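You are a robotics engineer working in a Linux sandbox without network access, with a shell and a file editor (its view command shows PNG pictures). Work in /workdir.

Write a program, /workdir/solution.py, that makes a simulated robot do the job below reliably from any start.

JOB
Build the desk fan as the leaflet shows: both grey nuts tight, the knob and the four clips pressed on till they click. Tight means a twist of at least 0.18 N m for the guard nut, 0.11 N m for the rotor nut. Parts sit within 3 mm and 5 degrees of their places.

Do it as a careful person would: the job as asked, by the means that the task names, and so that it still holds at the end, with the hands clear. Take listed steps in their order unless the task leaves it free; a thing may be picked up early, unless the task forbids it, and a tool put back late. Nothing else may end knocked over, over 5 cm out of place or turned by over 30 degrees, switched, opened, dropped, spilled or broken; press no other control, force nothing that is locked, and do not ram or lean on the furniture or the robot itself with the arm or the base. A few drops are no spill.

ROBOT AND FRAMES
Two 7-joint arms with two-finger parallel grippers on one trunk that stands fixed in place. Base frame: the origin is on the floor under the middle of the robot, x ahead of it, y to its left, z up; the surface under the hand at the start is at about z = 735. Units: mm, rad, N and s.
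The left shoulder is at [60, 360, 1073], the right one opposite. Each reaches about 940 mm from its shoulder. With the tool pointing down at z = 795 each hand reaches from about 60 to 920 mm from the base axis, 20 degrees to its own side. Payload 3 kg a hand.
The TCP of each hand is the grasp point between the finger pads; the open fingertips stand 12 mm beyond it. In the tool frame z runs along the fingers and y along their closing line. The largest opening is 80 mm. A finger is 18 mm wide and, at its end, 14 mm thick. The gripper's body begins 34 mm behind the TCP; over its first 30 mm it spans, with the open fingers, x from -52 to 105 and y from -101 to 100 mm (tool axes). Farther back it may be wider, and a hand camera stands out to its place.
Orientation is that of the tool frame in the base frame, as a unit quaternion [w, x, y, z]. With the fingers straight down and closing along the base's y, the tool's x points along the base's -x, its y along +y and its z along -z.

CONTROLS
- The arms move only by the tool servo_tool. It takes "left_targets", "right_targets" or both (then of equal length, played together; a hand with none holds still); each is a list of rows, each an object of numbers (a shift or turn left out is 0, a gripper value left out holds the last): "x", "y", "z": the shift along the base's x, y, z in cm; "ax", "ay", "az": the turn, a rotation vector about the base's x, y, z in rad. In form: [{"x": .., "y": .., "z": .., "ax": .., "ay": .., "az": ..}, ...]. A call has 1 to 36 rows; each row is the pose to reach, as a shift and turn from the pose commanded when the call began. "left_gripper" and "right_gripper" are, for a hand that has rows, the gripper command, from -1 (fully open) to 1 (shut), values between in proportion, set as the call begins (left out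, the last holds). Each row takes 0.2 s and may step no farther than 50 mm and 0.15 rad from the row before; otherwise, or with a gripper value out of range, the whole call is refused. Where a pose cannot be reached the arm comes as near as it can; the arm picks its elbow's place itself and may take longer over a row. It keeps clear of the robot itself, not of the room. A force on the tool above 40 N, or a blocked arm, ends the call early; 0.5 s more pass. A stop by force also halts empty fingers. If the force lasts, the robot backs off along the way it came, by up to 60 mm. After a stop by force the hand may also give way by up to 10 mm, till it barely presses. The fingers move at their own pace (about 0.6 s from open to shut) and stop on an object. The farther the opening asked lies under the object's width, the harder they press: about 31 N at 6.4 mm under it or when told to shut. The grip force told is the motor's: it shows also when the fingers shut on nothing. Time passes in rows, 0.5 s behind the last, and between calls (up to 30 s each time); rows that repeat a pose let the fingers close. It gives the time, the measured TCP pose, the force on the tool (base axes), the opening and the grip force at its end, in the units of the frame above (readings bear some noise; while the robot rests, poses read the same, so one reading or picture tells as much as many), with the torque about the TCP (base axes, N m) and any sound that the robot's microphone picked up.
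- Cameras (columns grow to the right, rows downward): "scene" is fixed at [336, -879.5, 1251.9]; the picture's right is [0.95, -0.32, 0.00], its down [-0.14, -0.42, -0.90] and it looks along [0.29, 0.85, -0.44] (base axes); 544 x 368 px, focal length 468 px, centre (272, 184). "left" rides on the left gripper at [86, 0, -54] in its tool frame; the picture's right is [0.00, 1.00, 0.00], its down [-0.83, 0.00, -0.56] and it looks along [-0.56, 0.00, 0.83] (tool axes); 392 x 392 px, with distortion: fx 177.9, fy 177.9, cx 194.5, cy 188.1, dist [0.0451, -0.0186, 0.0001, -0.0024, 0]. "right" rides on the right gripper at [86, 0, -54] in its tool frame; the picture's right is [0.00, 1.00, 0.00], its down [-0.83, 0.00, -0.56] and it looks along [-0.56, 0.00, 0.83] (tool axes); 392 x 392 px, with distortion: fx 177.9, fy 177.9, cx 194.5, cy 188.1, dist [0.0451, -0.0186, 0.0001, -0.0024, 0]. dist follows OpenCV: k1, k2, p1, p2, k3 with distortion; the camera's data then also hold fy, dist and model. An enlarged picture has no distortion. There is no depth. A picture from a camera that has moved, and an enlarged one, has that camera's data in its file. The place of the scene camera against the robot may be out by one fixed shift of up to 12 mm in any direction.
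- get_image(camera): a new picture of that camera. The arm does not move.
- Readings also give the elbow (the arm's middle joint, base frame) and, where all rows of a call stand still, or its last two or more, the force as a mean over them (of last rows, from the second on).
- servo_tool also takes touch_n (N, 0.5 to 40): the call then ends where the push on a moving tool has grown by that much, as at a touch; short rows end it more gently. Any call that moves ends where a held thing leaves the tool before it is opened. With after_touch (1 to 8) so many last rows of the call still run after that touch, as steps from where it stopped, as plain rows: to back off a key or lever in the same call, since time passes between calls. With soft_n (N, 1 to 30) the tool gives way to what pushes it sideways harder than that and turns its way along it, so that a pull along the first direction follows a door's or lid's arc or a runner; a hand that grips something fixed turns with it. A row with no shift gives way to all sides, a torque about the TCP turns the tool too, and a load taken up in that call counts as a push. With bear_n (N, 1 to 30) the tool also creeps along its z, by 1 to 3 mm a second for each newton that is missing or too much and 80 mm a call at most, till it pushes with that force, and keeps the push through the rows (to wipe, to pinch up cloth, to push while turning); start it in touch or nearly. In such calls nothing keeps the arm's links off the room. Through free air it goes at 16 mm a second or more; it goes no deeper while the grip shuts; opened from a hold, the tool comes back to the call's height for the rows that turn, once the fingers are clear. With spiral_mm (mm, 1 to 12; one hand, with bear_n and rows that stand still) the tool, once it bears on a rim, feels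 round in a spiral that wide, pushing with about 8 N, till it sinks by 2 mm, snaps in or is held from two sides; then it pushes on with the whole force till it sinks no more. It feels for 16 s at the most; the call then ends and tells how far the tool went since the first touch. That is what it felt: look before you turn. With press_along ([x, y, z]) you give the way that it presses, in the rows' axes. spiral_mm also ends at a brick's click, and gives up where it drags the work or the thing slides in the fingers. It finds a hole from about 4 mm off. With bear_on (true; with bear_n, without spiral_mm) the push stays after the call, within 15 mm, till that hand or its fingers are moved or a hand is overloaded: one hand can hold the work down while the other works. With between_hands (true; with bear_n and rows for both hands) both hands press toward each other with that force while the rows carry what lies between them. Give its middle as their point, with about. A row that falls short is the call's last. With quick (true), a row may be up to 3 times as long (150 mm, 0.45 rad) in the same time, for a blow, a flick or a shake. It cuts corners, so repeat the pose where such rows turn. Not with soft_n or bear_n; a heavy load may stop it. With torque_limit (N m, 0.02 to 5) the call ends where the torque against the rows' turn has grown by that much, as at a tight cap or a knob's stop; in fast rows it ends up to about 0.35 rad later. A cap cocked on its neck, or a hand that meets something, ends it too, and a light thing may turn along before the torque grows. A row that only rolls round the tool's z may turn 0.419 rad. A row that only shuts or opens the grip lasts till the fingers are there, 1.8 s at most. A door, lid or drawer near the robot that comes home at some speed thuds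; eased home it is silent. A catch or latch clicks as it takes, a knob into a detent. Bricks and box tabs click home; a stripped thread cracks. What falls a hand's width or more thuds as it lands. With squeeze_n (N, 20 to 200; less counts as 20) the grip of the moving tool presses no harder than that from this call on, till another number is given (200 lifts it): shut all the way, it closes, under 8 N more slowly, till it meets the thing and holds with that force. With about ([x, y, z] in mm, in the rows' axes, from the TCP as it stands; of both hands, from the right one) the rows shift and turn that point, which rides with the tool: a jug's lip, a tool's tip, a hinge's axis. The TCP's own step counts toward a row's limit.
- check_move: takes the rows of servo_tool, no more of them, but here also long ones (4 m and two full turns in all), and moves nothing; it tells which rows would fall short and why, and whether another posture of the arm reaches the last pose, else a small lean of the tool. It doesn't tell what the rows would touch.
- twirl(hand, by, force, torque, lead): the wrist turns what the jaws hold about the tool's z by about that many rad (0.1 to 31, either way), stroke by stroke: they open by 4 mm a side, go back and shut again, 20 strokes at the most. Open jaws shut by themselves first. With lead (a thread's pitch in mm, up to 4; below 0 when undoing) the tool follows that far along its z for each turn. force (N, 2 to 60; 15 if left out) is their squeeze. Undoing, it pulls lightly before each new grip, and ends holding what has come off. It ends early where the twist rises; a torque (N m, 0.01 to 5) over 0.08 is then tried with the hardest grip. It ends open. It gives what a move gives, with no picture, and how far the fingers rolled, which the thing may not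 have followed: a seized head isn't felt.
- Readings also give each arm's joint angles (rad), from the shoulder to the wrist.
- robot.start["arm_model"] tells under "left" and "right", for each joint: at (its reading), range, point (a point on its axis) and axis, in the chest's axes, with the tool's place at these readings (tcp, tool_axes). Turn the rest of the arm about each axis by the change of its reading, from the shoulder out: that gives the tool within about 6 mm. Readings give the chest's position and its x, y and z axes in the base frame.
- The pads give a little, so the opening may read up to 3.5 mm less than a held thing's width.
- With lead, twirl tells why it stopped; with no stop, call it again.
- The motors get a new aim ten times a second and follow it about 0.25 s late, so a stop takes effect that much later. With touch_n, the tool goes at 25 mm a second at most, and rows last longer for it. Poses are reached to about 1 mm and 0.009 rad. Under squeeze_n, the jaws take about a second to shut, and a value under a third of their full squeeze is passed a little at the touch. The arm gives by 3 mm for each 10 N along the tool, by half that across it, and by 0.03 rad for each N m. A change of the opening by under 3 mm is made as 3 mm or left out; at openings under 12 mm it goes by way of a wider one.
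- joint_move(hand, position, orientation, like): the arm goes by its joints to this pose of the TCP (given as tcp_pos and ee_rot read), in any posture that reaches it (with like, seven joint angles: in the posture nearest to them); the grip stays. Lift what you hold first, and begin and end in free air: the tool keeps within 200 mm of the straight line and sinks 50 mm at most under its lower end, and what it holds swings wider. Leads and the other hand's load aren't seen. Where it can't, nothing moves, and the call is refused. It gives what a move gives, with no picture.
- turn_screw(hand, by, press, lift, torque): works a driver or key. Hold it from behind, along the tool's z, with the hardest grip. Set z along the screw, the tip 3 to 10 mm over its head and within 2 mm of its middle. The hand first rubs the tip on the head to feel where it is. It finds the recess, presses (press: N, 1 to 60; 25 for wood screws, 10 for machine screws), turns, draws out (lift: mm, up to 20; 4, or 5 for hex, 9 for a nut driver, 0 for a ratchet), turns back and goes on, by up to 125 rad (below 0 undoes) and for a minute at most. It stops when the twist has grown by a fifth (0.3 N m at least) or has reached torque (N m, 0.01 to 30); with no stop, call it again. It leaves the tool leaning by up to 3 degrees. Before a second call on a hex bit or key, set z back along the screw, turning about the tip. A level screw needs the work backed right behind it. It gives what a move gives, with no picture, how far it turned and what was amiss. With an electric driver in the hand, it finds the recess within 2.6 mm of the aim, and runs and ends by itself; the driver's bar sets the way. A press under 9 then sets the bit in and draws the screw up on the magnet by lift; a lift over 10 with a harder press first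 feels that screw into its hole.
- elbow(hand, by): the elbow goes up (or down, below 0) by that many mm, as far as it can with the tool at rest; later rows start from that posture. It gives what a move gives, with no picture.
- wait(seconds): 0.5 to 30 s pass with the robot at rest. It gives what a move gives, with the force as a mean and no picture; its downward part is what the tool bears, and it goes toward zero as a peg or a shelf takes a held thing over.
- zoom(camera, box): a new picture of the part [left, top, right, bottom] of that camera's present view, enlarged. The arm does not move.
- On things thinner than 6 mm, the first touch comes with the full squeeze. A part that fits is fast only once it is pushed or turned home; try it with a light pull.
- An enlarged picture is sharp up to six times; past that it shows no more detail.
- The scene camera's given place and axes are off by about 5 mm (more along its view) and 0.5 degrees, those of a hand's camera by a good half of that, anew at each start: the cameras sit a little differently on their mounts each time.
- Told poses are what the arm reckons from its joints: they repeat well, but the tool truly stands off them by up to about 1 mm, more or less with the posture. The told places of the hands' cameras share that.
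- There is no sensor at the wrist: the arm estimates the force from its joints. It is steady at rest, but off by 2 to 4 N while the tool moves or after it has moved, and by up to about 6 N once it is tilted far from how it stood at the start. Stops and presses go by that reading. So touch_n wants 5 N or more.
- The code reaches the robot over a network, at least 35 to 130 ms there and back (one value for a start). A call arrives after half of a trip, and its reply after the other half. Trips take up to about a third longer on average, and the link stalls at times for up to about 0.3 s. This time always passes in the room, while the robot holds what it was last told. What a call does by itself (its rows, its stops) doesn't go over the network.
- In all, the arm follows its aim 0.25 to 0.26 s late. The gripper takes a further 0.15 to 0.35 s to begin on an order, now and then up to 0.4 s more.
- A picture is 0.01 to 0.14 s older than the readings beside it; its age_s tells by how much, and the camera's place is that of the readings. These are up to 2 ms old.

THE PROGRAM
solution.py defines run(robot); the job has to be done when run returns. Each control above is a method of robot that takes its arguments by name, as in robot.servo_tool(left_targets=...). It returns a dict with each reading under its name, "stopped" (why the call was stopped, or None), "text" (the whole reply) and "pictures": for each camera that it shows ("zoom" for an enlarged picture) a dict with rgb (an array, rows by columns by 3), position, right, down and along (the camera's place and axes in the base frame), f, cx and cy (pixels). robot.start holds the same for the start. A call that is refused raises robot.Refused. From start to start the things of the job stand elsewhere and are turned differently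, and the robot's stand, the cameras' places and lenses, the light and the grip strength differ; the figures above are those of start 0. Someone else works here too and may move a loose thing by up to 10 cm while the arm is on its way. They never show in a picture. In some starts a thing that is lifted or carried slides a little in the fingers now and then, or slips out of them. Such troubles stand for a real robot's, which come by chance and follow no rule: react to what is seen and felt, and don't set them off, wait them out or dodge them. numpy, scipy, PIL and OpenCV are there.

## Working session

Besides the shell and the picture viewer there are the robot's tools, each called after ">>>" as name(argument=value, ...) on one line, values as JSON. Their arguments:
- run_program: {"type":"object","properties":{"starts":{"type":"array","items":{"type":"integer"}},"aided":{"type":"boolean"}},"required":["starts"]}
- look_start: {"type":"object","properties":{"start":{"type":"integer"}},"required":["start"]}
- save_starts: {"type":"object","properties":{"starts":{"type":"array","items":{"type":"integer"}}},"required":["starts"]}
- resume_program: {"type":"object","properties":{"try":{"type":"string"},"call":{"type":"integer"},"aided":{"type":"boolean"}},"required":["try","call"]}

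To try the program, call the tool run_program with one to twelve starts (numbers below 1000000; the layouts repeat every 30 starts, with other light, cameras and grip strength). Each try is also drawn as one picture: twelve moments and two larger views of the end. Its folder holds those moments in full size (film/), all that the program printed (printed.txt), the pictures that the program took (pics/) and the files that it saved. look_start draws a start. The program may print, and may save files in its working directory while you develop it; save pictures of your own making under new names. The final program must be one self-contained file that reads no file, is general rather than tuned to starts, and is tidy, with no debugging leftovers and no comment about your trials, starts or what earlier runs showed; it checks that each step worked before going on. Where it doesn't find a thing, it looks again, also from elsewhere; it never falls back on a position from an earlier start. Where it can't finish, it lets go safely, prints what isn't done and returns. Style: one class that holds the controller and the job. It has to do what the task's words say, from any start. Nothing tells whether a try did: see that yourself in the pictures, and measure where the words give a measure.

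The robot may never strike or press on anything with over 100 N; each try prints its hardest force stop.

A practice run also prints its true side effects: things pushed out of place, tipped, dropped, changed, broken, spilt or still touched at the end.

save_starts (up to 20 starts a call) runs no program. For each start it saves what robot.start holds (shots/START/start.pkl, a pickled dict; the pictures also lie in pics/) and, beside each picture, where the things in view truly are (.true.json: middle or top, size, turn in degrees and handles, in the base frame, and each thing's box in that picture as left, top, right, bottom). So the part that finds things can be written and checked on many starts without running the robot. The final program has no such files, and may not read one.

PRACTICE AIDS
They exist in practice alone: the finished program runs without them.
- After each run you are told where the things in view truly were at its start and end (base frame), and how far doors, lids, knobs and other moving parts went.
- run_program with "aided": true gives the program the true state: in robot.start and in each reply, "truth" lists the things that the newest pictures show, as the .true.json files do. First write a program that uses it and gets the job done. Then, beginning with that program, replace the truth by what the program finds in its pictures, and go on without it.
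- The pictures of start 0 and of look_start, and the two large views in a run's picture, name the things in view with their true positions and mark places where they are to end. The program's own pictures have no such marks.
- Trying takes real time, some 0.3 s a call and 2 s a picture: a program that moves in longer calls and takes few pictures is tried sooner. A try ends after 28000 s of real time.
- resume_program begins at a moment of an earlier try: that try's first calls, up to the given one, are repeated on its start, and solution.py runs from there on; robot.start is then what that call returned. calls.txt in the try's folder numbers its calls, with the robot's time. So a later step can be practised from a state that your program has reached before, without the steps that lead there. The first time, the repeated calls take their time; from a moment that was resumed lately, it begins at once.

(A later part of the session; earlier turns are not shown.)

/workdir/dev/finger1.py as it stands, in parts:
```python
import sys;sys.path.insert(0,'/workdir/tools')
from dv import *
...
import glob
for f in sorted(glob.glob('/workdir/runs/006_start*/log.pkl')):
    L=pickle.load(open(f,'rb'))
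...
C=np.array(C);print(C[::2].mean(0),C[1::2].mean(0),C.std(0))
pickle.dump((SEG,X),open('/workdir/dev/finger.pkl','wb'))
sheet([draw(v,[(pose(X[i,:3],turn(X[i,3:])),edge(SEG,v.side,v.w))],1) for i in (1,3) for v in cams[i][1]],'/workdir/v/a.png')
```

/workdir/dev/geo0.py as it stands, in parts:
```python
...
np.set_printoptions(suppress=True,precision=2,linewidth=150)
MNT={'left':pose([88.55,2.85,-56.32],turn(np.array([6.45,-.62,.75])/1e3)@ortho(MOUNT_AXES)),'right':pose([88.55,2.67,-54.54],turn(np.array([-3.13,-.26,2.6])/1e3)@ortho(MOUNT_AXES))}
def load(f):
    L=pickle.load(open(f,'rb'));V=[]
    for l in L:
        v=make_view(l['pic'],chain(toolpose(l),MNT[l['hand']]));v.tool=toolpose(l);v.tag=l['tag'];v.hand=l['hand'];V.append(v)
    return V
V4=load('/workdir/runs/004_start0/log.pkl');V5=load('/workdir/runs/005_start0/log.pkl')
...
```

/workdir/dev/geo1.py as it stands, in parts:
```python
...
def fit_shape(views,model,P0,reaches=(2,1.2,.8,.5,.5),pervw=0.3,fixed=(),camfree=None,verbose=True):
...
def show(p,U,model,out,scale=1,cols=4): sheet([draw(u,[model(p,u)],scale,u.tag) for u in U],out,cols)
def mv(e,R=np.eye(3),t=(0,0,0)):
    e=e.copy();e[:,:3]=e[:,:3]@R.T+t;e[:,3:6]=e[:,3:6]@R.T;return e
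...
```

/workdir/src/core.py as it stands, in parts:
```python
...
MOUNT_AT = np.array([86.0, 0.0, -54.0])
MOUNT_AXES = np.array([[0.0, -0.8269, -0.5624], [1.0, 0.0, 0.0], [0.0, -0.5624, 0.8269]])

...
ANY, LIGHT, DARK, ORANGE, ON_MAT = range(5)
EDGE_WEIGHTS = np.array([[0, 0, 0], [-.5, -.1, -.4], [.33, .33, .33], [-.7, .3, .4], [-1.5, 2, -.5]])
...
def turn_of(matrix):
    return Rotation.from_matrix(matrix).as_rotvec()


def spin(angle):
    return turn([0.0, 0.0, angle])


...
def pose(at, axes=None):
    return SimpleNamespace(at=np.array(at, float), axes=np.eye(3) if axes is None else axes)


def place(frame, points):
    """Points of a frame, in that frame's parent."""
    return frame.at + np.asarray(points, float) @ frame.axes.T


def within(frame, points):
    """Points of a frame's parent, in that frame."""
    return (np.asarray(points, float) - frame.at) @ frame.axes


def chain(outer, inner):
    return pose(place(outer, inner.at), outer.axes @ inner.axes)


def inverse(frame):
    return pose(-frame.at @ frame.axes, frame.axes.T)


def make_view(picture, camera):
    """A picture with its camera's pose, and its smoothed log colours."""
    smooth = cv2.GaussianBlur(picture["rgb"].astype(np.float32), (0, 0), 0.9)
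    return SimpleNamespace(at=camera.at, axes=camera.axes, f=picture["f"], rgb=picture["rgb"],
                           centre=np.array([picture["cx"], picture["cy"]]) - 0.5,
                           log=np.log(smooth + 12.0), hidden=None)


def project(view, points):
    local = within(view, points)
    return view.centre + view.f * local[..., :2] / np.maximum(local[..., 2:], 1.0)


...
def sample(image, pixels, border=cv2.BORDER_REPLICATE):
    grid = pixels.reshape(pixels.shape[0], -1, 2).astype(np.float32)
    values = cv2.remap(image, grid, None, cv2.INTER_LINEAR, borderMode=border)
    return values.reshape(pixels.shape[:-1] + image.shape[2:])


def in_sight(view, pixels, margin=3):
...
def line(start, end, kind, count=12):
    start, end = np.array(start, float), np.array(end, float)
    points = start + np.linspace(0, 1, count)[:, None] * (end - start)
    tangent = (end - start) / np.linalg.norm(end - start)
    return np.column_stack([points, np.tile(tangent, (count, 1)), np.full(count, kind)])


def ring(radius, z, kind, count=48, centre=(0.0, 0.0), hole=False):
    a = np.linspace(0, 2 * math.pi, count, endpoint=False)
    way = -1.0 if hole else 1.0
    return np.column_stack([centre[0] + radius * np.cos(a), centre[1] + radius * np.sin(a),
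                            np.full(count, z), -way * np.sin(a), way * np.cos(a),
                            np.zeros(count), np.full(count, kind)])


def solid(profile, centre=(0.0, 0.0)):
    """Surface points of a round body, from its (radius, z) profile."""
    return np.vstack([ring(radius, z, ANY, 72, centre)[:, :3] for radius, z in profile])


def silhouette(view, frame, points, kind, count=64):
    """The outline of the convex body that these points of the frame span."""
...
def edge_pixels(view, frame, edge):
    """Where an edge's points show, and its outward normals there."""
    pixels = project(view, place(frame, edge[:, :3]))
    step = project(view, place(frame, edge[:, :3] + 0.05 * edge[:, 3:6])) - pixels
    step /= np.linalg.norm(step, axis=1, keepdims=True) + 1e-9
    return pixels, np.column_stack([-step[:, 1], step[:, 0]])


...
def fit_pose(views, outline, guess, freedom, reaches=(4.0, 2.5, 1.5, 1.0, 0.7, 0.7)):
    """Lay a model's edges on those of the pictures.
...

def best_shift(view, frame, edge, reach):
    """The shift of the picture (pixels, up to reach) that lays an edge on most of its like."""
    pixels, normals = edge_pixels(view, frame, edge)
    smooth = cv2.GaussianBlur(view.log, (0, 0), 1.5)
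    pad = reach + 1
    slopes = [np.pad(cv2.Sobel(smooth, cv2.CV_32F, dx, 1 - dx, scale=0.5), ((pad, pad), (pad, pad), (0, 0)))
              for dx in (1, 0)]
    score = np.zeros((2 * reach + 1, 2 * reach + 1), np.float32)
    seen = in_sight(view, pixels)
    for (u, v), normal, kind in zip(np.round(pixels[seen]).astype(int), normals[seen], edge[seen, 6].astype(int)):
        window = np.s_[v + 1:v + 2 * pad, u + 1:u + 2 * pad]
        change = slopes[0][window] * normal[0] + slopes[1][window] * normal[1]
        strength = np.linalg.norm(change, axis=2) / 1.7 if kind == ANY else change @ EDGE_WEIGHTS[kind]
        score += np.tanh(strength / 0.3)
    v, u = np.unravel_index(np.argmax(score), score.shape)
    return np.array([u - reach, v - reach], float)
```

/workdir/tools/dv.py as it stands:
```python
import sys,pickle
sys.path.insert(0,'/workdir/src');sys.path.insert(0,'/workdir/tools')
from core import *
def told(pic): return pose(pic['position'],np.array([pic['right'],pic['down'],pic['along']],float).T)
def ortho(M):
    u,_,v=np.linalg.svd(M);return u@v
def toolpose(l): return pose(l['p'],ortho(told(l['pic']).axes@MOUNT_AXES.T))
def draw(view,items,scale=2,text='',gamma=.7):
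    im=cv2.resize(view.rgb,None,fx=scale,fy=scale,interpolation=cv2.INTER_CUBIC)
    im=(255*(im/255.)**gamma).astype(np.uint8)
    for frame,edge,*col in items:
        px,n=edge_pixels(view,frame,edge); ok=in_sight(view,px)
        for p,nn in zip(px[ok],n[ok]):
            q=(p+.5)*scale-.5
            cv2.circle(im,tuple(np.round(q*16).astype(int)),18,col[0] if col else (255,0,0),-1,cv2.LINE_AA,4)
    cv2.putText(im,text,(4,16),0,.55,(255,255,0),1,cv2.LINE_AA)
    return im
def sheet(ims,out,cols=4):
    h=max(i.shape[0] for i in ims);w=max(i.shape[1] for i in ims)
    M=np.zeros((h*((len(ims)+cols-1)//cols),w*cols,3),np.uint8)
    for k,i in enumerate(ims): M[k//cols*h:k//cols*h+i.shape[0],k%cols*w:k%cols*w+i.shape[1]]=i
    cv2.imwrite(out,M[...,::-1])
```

View /workdir/v/a.png

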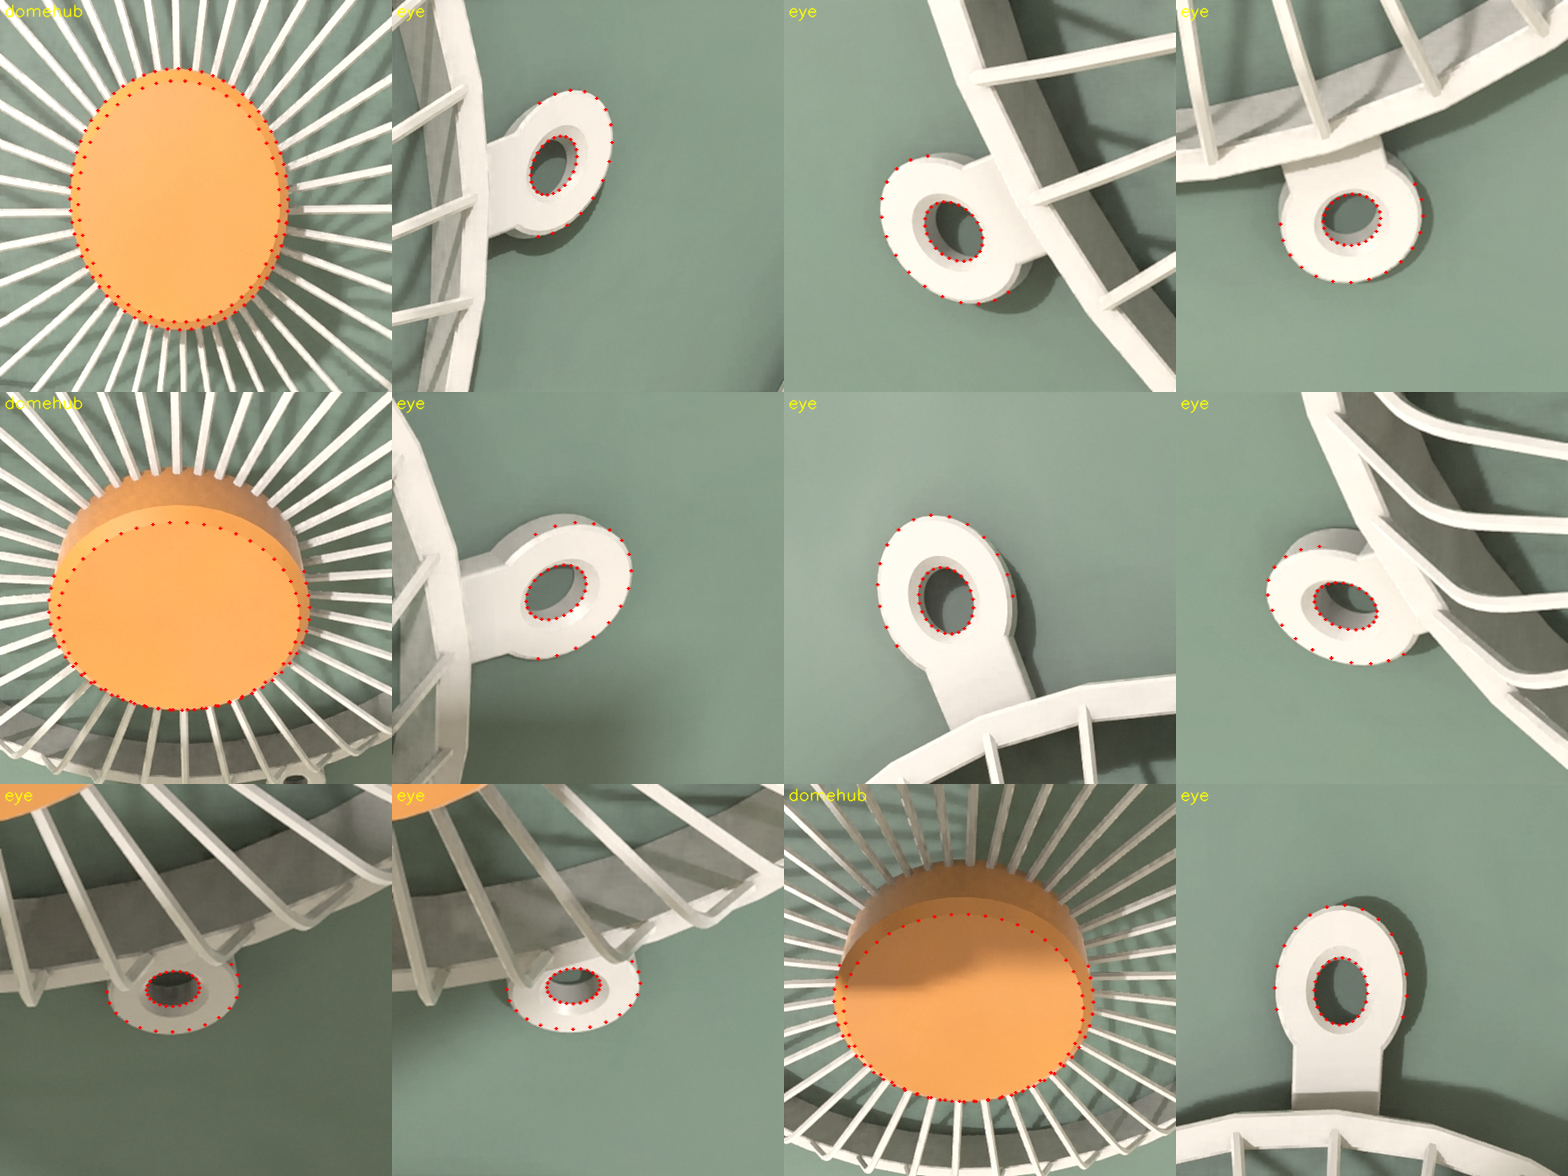

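```bash
cd /workdir; sed -i 's/pose(\[88.55,2.85,-56.32\]/pose([89.05,2.85,-56.85]/; s/pose(\[88.55,2.67,-54.54\]/pose([89.05,2.67,-55.07]/' dev/geo0.py; cat > dev/geo2.py <<'EOF'
import sys;sys.path.insert(0,'/workdir/dev')
from geo1 import *
def sq(h,z,kind,n=8,hole=False,inset=2):
    e=line([h,-h+inset,z],[h,h-inset,z],kind,n) if not hole else line([h,h-inset,z],[h,-h+inset,z],kind,n)
    return np.vstack([mv(e,spin(k*math.pi/2)) for k in range(4)])
def basepts(p):
    out=[]
    for ins,z in ((0,2),(0,p.zb-p.bv),(p.bv*.3,p.zb-p.bv*.3),(p.bv,p.zb)):
        for k,(cx,cy) in enumerate(((p.x1-p.rc,p.w-p.rc),(p.x0+p.rc,p.w-p.rc),(p.x0+p.rc,p.rc-p.w),(p.x1-p.rc,p.rc-p.w))):
            for a in np.linspace(0,math.pi/2,5): out.append([cx+(p.rc-ins)*math.cos(a+k*math.pi/2),cy+(p.rc-ins)*math.sin(a+k*math.pi/2),z])
    return np.array(out)
def stand(p,v):
    fr=pose([p.x,p.y,735],spin(math.radians(p.a)));E=[]
    if v.tag=='pin':
        s=silhouette(v,fr,solid([(p.rp,p.zp-10),(p.rp,p.zp-p.cp),(p.rp2,p.zp)],(p.xp,0)),ANY);s[s[:,2]<p.zp-9.9,:3]=[0,0,1e4]
        E=[s,ring(p.rp2,p.zp,ANY,24,(p.xp,0))]
    elif v.tag=='base':
        E=[silhouette(v,fr,basepts(p),LIGHT,120)]
    else:
        s=silhouette(v,fr,solid([(p.rs,150),(p.rs,p.zs-p.cs),(p.rs2,p.zs)]),ANY);s[s[:,2]<150.1,:3]=[0,0,1e4]
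        h=silhouette(v,fr,solid([(p.rh,p.zh-30),(p.rh,p.zh-3),(p.rh-.9,p.zh-.9),(p.rh-3,p.zh)]),LIGHT);h[h[:,2]<p.zh-29,:3]=[0,0,1e4]
        E=[s,ring(p.rs2,p.zs,ANY,24),h,sq(p.hb,p.zq,ANY),ring(p.rk,p.zk,ANY)]
    return fr,np.vstack(E)
if __name__=='__main__':
    vs=[v for v in V4 if v.tag in('head_top','head_side','head_nadir','pin','base')]
    p,U=fit_shape(vs,stand,dict(x=562.8,y=-97.5,a=197,rp=3,zp=31,cp=1.5,rp2=2,xp=78,zb=18,bv=4,x1=105,x0=-55,w=60,rc=35,rs=4,zs=182,cs=1.5,rs2=3,rh=33,zh=125,hb=16,zq=128,rk=13,zk=142),camfree=[1,1,1e-4,2,2,2])
    show(p,[U[i] for i in (0,1,2,3,4,9,12,15,16,17,18,19)],stand,'/workdir/v/a.png')
EOF
time python3 dev/geo2.py
```

```text
x=562.60(0.11) y=-97.35(0.11) a=197.11(0.09) rp=3.02(0.03) zp=30.96(0.31) cp=3.53(0.27) rp2=2.19(0.02) xp=78.25(0.15) zb=19.09(1.25) bv=3.68(1.20) x1=105.65(0.35) x0=-55.36(0.20) w=60.37(0.20) rc=39.28(0.26) rs=3.98(0.02) zs=181.83(0.25) cs=1.72(0.03) rs2=2.97(0.02) rh=33.05(0.09) zh=125.51(0.40) hb=16.09(0.05) zq=127.85(0.39) rk=12.77(0.04) zk=140.70(0.35) 
 cam [-0.18 -0.05 -0.    0.11  1.67  0.91] [0.29 0.17 0.   0.26 0.89 1.35] 
 views [[0.05, 0.08, 0.03], [-0.04, -0.14, -0.04], [0.09, -0.01, -0.01], [-0.03, 0.02, 0.05], [0.06, -0.06, 0.02], [0.01, -0.04, -0.06], [0.03, -0.06, -0.05], [-0.15, -0.06, 0.14], [-0.03, 0.19, -0.11], [-0.08, -0.12, -0.04], [0.01, -0.06, 0.1], [0.08, 0.26, -0.02]] inl 0.87
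real	0m9.402s
user	0m10.969s
sys	0m0.183s
```

View /workdir/v/a.png

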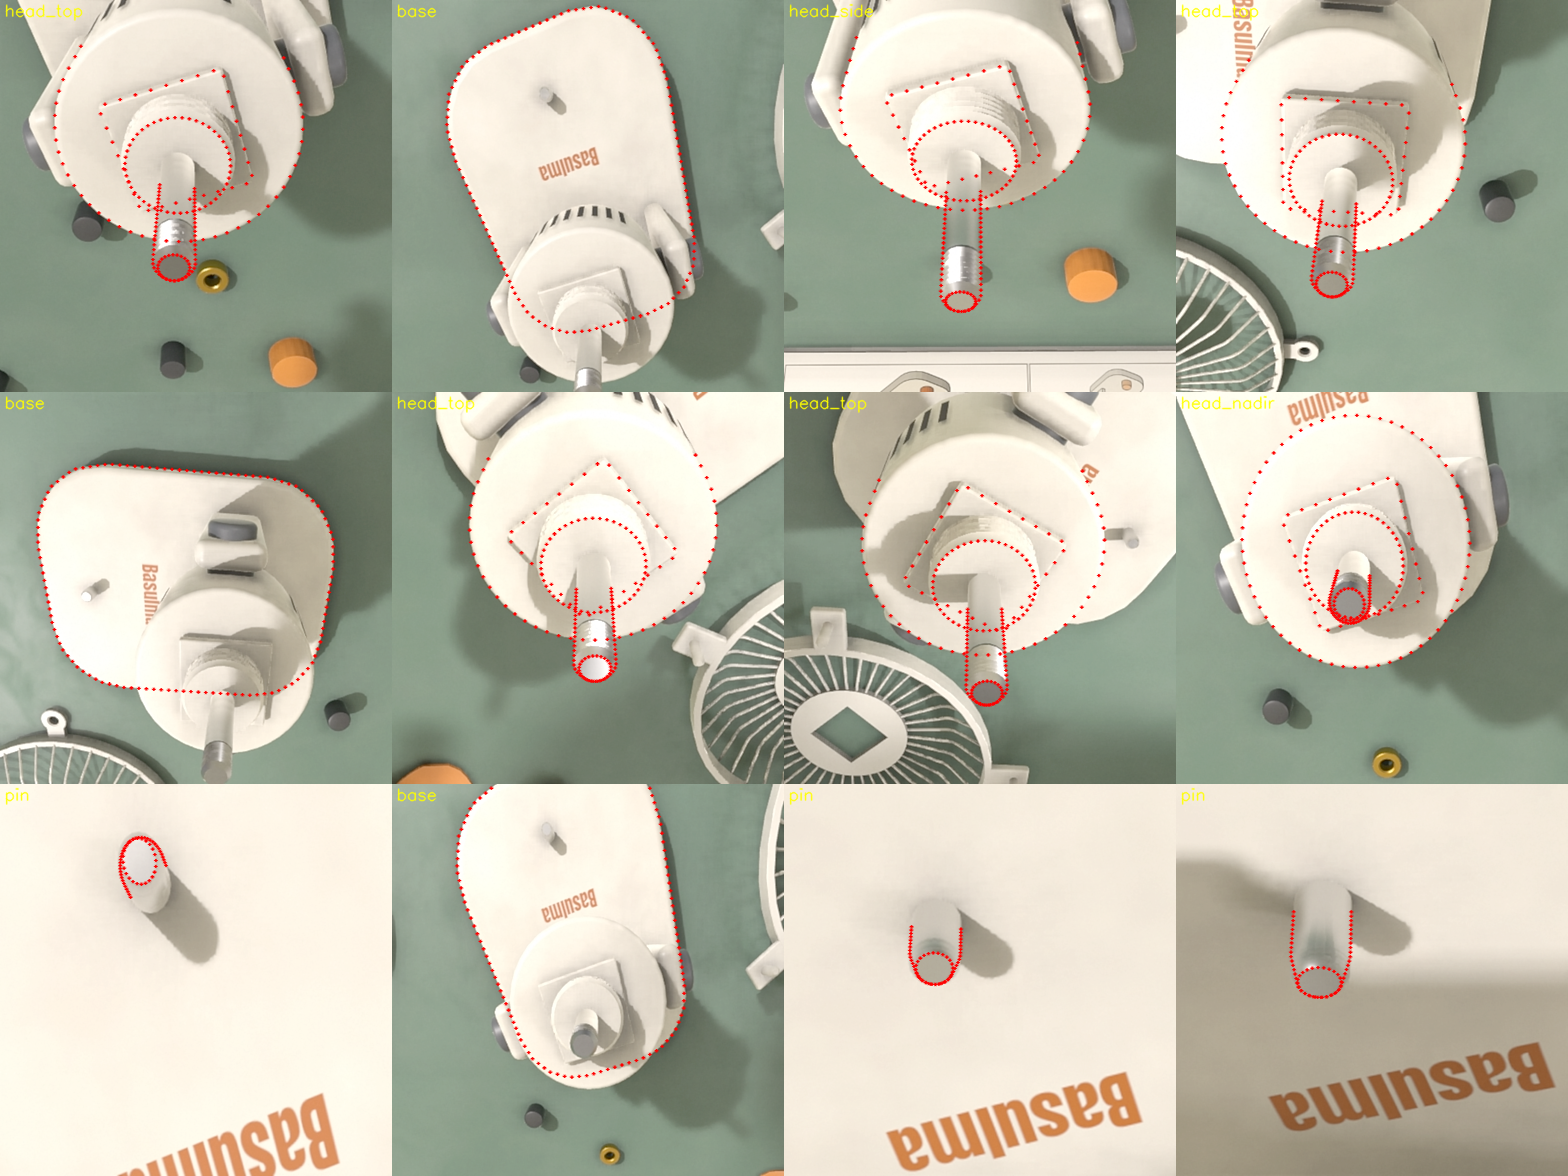

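```bash
cd /workdir; cat > dev/geo3.py <<'EOF'
import sys;sys.path.insert(0,'/workdir/dev')
from geo2 import *
def bowl(p,v):
    fr=pose([p.x,p.y,735],spin(math.radians(p.a)));E=[]
    if v.tag=='bowlhole':
        E=[ring(p.rp,p.zp,LIGHT),sq(p.hh,p.zp,ANY,hole=True)]
    elif v.tag=='bowl':
        E=[silhouette(v,fr,solid([(p.ro,p.z0),(p.ro,p.z1)]),LIGHT,100),ring(p.ri,p.z1,ANY,100)]
    else:
        for k in range(4):
            R=spin(math.pi/4+k*math.pi/2)
            s=silhouette(v,fr,solid([(p.rg,p.zg-10),(p.rg,p.zg-p.cg),(p.rg2,p.zg)],(p.R,0))@R.T,ANY,24);s[s[:,2]<p.zg-9.9,:3]=[0,0,1e4]
            box=np.array([[x,y,z] for x in(80,p.tx) for y in(-p.tw,p.tw) for z in(p.t0,p.t1)])
            t=silhouette(v,fr,box@R.T,LIGHT,40);t[np.hypot(t[:,0],t[:,1])<89,:3]=[0,0,1e4]
            E+=[s,t]
    return fr,np.vstack(E)
vs=[v for v in V5 if v.tag in('bowl','bowlhole','peg')][:30]
p,U=fit_shape(vs,bowl,dict(x=483,y=82,a=89,rp=35,zp=4,hh=16.6,ro=86,ri=82,z0=24,z1=36,rg=3,zg=50,cg=3,rg2=2,R=99,tx=107,tw=7.5,t0=31,t1=35),reaches=(3,2,1.2,.8,.6,.6),camfree=[1,1,1e-4,2,2,2])
show(p,[U[i] for i in (0,1,4,6,12,13,14,15,16,18,19,20)],bowl,'/workdir/v/a.png')
ims=[]
def cyl(p,v):
    fr=pose([p.x,p.y,735]);E=[silhouette(v,fr,solid([(p.r0,0),(p.r,p.h-p.c),(p.rt,p.h)]),ANY),ring(p.rt,p.h,ANY)]
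    if hasattr(p,'ri'): E.append(ring(p.ri,p.h-p.ci,ANY))
    return fr,np.vstack(E)
for tag,P in (('gnut',dict(x=688,y=-374,r0=25,r=25,h=11,c=.5,rt=24.5,ri=14,ci=1)),('rnut',dict(x=752,y=-335,r0=14,r=14,h=17,c=1,rt=13,)),('clip',dict(x=721,y=-448,r0=8,r=8,h=18,c=1,rt=7.5)),('spacer',dict(x=699,y=-83,r0=9,r=9,h=9,c=.5,rt=8.5,ri=4.4,ci=1)),('knob',dict(x=764,y=-32,r0=14,r=14,h=16,c=1,rt=13.3)),('rotorhub',dict(x=730.6,y=128.3,r0=20,r=20,h=22,c=1,rt=19,ri=4.4,ci=1))):
    print(tag);p,U=fit_shape([v for v in V5 if v.tag==tag],cyl,P,reaches=(1.5,1,.6,.4,.4),pervw=.15)
    ims+=[draw(u,[cyl(p,u)],1,u.tag) for u in U[:2]]
sheet(ims,'/workdir/v/b.png')
EOF
time python3 dev/geo3.py | grep -v views
```

```text
x=483.10(0.15) y=81.87(0.15) a=88.73(0.10) rp=35.00(0.09) zp=4.47(0.71) hh=16.55(0.05) ro=85.85(0.23) ri=81.55(0.22) z0=23.91(1.99) z1=34.32(0.64) rg=2.61(0.02) zg=50.80(1.24) cg=1.71(1.20) rg2=1.23(0.93) R=98.90(0.26) tx=106.92(0.28) tw=8.04(0.03) t0=30.90(0.65) t1=33.27(0.64) 
 cam [-0.18  0.22 -0.    1.24 -1.52  0.1 ] [0.26 0.22 0.   0.45 0.55 1.81] 
gnut
x=688.67(0.17) y=-373.69(0.11) r0=24.78(0.12) r=24.43(0.09) h=10.66(0.17) c=0.11(0.18) rt=24.35(0.06) ri=14.08(0.04) ci=0.83(0.07) 
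 cam [ 0. -0.  0. -0. -0.  0.] [0. 0. 0. 0. 0. 0.] 
rnut
x=751.53(0.14) y=-335.25(0.11) r0=13.99(0.05) r=13.58(0.07) h=15.81(0.09) c=2.46(0.42) rt=12.80(0.02) 
 cam [-0.  0. -0. -0.  0. -0.] [0. 0. 0. 0. 0. 0.] 
clip
x=721.38(0.14) y=-448.31(0.11) r0=8.00(0.04) r=8.00(0.04) h=17.35(0.08) c=1.52(0.22) rt=7.41(0.02) 
 cam [-0.  0.  0. -0. -0.  0.] [0. 0. 0. 0. 0. 0.] 
spacer
x=698.58(0.11) y=-82.64(0.14) r0=8.91(0.05) r=8.61(0.16) h=8.42(0.08) c=-0.45(0.14) rt=9.02(0.02) ri=4.41(0.02) ci=0.26(0.04) 
 cam [ 0. -0. -0. -0. -0. -0.] [0. 0. 0. 0. 0. 0.] 
knob
x=763.53(0.11) y=-31.69(0.14) r0=14.06(0.05) r=13.99(0.06) h=15.45(0.09) c=2.10(0.42) rt=13.46(0.02) 
 cam [ 0. -0. -0.  0. -0. -0.] [0. 0. 0. 0. 0. 0.] 
rotorhub
x=731.11(0.08) y=128.30(0.09) r0=20.00(0.06) r=20.15(0.03) h=21.28(0.08) c=1.30(0.08) rt=18.84(0.02) ri=4.40(0.02) ci=0.81(0.03) 
 cam [ 0. -0.  0.  0. -0.  0.] [0. 0. 0. 0. 0. 0.] 
real	0m19.537s
user	0m21.350s
sys	0m0.182s
```

View /workdir/v/a.png

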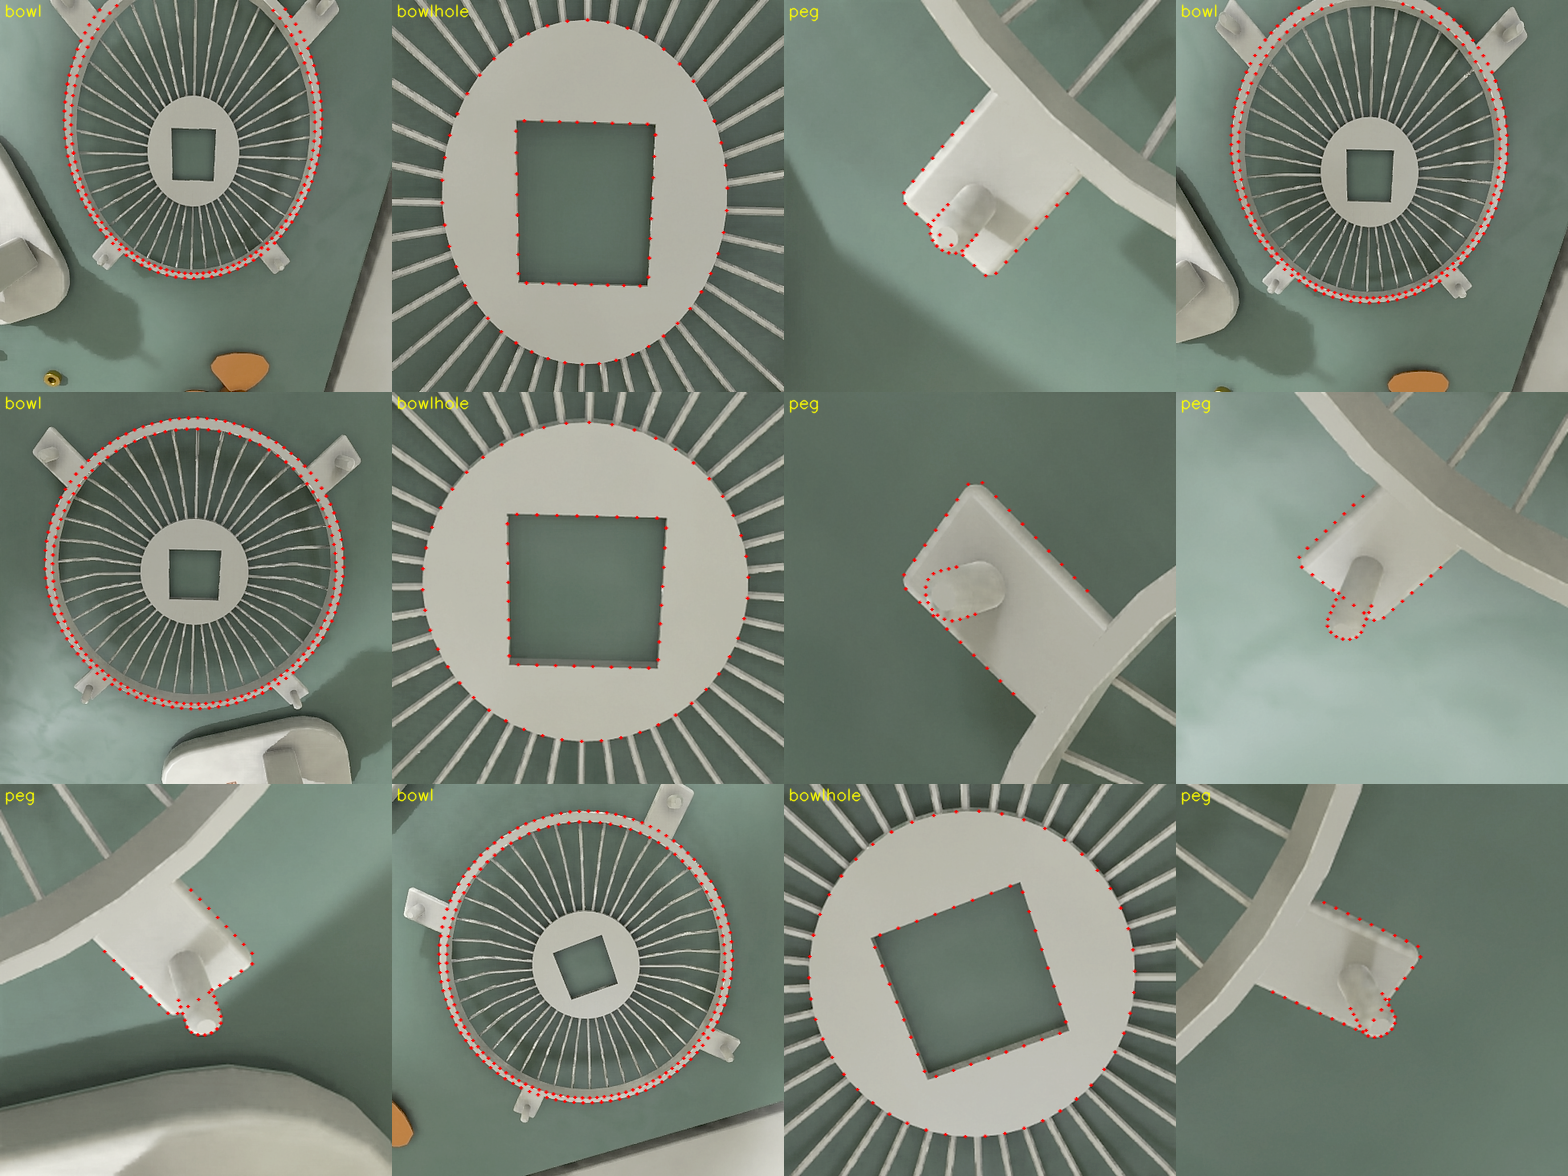

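View /workdir/v/b.png

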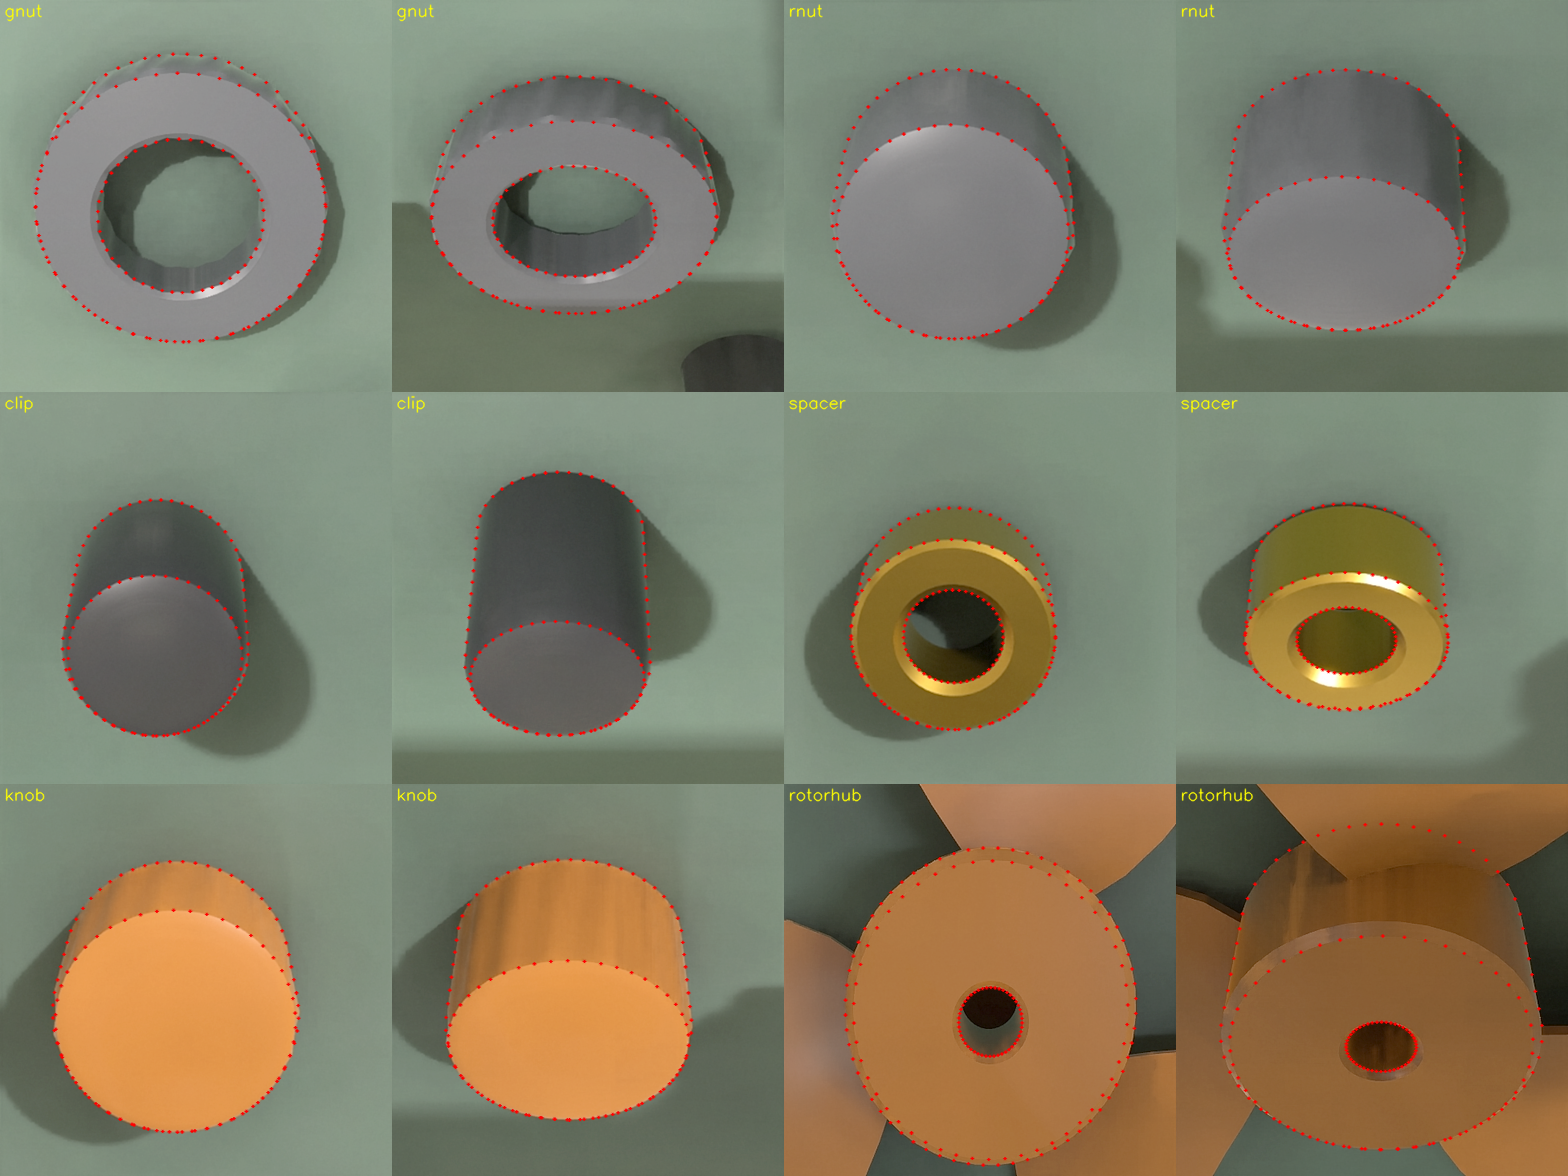

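```bash
cd /workdir
python3 - <<'EOF'
import re
s=open('/workdir/src/core.py').read()
i=s.index('def best_shift')
s=s[:i]+'''def shift_scores(view, frame, edge, shifts, slack):
    """How well an edge lies on the picture under each of these shifts, give or take slack mm."""
    points = place(frame, edge[:, :3])
    normals = edge_pixels(view, frame, edge)[1]
    gap = max(1.5, slack * view.f / np.median(within(view, points)[:, 2]))
    smooth = cv2.GaussianBlur(view.log, (0, 0), gap / 2)
    pixels = project(view, points[None] + shifts[:, None])
    change = sample(smooth, pixels + gap * normals) - sample(smooth, pixels - gap * normals)
    kinds = edge[:, 6].astype(int)
    strength = np.where(kinds == ANY, np.linalg.norm(change, axis=2) / 1.7,
                        np.einsum("snc,nc->sn", change, EDGE_WEIGHTS[kinds]))
    return np.mean(np.tanh(strength / 0.3) * in_sight(view, pixels), axis=1)


def lattice(extents, step):
    """Shifts that fill a box of these half sizes."""
    ranges = [step * np.arange(-int(extent / step), int(extent / step) + 1) for extent in extents]
    return np.stack(np.meshgrid(*ranges, indexing="ij"), -1).reshape(-1, 3)


def search_pose(views, outline, guess, shifts, slack):
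    """The guess, moved by the shift under which its edges fit best."""
    scores = sum(shift_scores(view, guess, outline(view, guess), shifts, slack) for view in views)
    return pose(guess.at + shifts[np.argmax(scores)], guess.axes)
'''
s=s.replace('''MOUNT_AXES = np.array([[0.0, -0.8269, -0.5624], [1.0, 0.0, 0.0], [0.0, -0.5624, 0.8269]])''','''MOUNT_AXES = Rotation.from_euler("zy", [90.0, -34.22], degrees=True).as_matrix()''')
open('/workdir/src/core.py','w').write(s)
EOF
cat > dev/finger2.py <<'EOF'
import sys;sys.path.insert(0,'/workdir/tools')
from dv import *
import glob,time
np.set_printoptions(suppress=True,precision=2,linewidth=150)
print(MOUNT_AXES)
SEG,X=pickle.load(open('/workdir/dev/finger.pkl','rb'))
SEG=SEG+[.45,0,-.55]
print(SEG.reshape(2,-1,6).round(2).tolist())
kinds=[DARK,DARK,DARK,DARK,ANY,ANY]
def edge(side,w): return np.vstack([line(a+[0,(1-2*side)*w/2,0],b+[0,(1-2*side)*w/2,0],k,14) for (a,b),k in zip(SEG[side],kinds)])
D=[]
for f in sorted(glob.glob('/workdir/runs/006_start*/log.pkl')):
    L=pickle.load(open(f,'rb'))
    for h in ('left','right'):
        V=[]
        for k,l in enumerate([l for l in L if l['tag']=='finger' and l['hand']==h]):
            v=make_view(l['pic'],pose(MOUNT_AT,MOUNT_AXES));v.side=k%2;v.w=l['w'];V.append(v)
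        t0=time.time()
        g=search_pose(V[:2],lambda v,f:edge(v.side,v.w)[:56:2],pose([0,0,0]),lattice((8,8,14),1.0)@MOUNT_AXES.T,.8);t1=time.time()-t0
        C=[]
        for sel in (V,V[:2],V[:4],V[:2]+V[4:]):
            t=fit_pose(sel,lambda v,f:edge(v.side,v.w),g,[3,3,3,.004,.004,.004],(1.5,1,.7,.5,.5))
            c=chain(inverse(t),pose(MOUNT_AT,MOUNT_AXES));C.append(np.r_[c.at,turn_of(c.axes@MOUNT_AXES.T)*1000,t.support])
        C=np.array(C);D.append(C[1:]-C[0]);print(f.split('/')[-2],h,C[0],C[1]-C[0],round(t1,2))
print(np.array(D).std(0))
EOF
python3 dev/finger2.py
```

```text
[[ 0.   -0.83 -0.56]
 [ 1.    0.   -0.  ]
 [ 0.   -0.56  0.83]]
[[[7.52, 8.3, 10.79, 7.43, 2.5, 10.7], [8.91, 9.4, -4.53, 8.82, 9.45, 7.85], [-6.75, 8.04, -5.85, 7.46, 8.03, -5.87], [-8.55, 2.0, -5.42, -8.64, 7.0, -5.5], [9.25, 14.15, -4.55, 8.75, 14.35, 7.47], [9.82, 22.34, -17.13, 8.99, 16.11, -6.56]], [[7.42, -2.5, 10.64, 7.49, -8.3, 10.75], [8.74, -9.4, 7.85, 8.78, -9.43, -4.54], [7.46, -7.96, -5.85, -6.75, -7.93, -5.85], [-8.66, -7.0, -5.5, -8.57, -2.0, -5.41], [8.43, -14.44, 7.45, 8.65, -14.44, -4.58], [8.82, -16.17, -6.51, 9.84, -22.24, -17.19]]]
006_start0 left [ 88.99   2.74 -56.9    5.79  -0.34   0.05   1.  ] [ 0.05 -0.3   0.02 -1.23 -0.39 -1.86 -0.  ] 0.06
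006_start0 right [ 88.98   2.65 -55.09  -3.06  -0.23   2.3    0.99] [ 0.01 -0.08 -0.03 -0.4   0.16 -0.45 -0.01] 0.05
006_start1 left [ 83.4   -1.85 -52.22   0.77   0.51   0.59   0.99] [ 0.06 -0.1  -0.03 -0.18 -0.2  -0.84 -0.01] 0.05
006_start1 right [ 80.51  -5.03 -49.22  -0.49   0.66   0.08   0.99] [ 0.06 -0.07 -0.07 -0.21  0.35 -0.36 -0.  ] 0.05
006_start10 left [ 83.35  -0.22 -51.49   0.67  -0.38  -1.72   1.  ] [-0.16  0.05  0.07  0.39  0.01 -0.16 -0.01] 0.06
006_start10 right [ 86.04   3.32 -55.59   0.6   -1.68  -1.54   0.96] [-0.27  0.08  0.09 -0.26  0.55 -0.16 -0.05] 0.05
006_start14 left [ 84.6   -0.28 -50.28  -0.19  -1.43  -0.61   1.  ] [-0.1   0.04 -0.07  0.52  0.83 -0.11  0.  ] 0.05
006_start14 right [ 84.61  -2.72 -51.75   2.18   0.21   1.36   1.  ] [ 0.03 -0.31  0.08 -1.18 -0.68 -2.17  0.  ] 0.05
006_start16 left [ 88.13   1.97 -54.35   3.05  -0.    -1.99   1.  ] [ 0.02 -0.09 -0.03 -0.63  0.11 -0.43  0.  ] 0.05
006_start16 right [ 79.91  -1.41 -49.04  -1.64  -0.26   2.     0.96] [ 0.02 -0.23 -0.08 -1.16  0.71 -1.4   0.02] 0.05
006_start2 left [ 82.63   2.31 -53.61   0.43  -0.59  -3.93   1.  ] [ 0.01  0.18 -0.04  1.02  0.14  0.94  0.  ] 0.05
006_start2 right [ 81.48  -0.62 -52.25   0.67   1.47  -0.95   0.97] [ 0.12 -0.02  0.07 -0.43 -1.15  0.18 -0.06] 0.05
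006_start21 left [ 85.43  -0.08 -55.52  -4.84   0.82  -1.69   1.  ] [ 0.09  0.49  0.03  2.03 -0.76  3.13  0.  ] 0.05
006_start21 right [ 86.33  -0.05 -56.51  -3.05  -2.32  -3.28   0.96] [-0.03  0.44 -0.18  2.03  1.49  2.41 -0.06] 0.05
006_start25 left [ 83.69   0.96 -52.8    1.53  -0.99   2.63   0.99] [-0.02 -0.29 -0.02 -1.04  0.19 -2.04  0.01] 0.05
006_start25 right [ 89.13  -0.18 -56.83   0.67   1.23   0.95   1.  ] [ 0.03 -0.16  0.04 -0.95 -0.5  -0.79  0.  ] 0.05
006_start27 left [ 80.98  -0.9  -51.28   0.24   2.23  -5.42   0.99] [ 0.05  0.34  0.1   1.67 -1.33  2.19 -0.02] 0.05
006_start27 right [ 91.1   -0.1  -54.84  -5.74   2.07   3.77   1.  ] [ 0.01 -0.02  0.09 -0.29 -0.72 -0.06  0.  ] 0.05
006_start3 left [ 82.74  -1.5  -54.02  -1.39   0.33  -0.08   1.  ] [-0.02  0.03 -0.02  0.03  0.29  0.22 -0.  ] 0.06
006_start3 right [ 88.12   0.76 -59.42   0.94  -2.59  -0.78   0.99] [-0.04 -0.03 -0.15 -0.26  1.44 -0.14 -0.  ] 0.05
006_start6 left [ 88.53  -1.66 -54.35   2.33  -0.43  -0.2    0.99] [-0.05 -0.14 -0.03 -0.34  0.28 -1.03 -0.01] 0.05
006_start6 right [ 84.56   0.18 -53.96  -1.94  -1.35   1.8    0.99] [-0.07 -0.07 -0.1  -0.45  1.23 -0.3   0.01] 0.05
006_start9 left [ 90.19   0.96 -58.47   2.06   1.75  -0.12   1.  ] [-0.03 -0.17  0.09 -0.97 -0.67 -0.86  0.  ] 0.06
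006_start9 right [ 87.29   1.43 -54.45   4.7    0.81  -1.92   0.97] [ 0.03 -0.22  0.06 -1.18 -0.42 -1.08  0.03] 0.06
[[0.08 0.21 0.08 0.96 0.75 1.28 0.02]
 [0.04 0.06 0.04 0.32 0.41 0.46 0.01]
 [0.05 0.07 0.07 0.38 0.61 0.6  0.01]]
```

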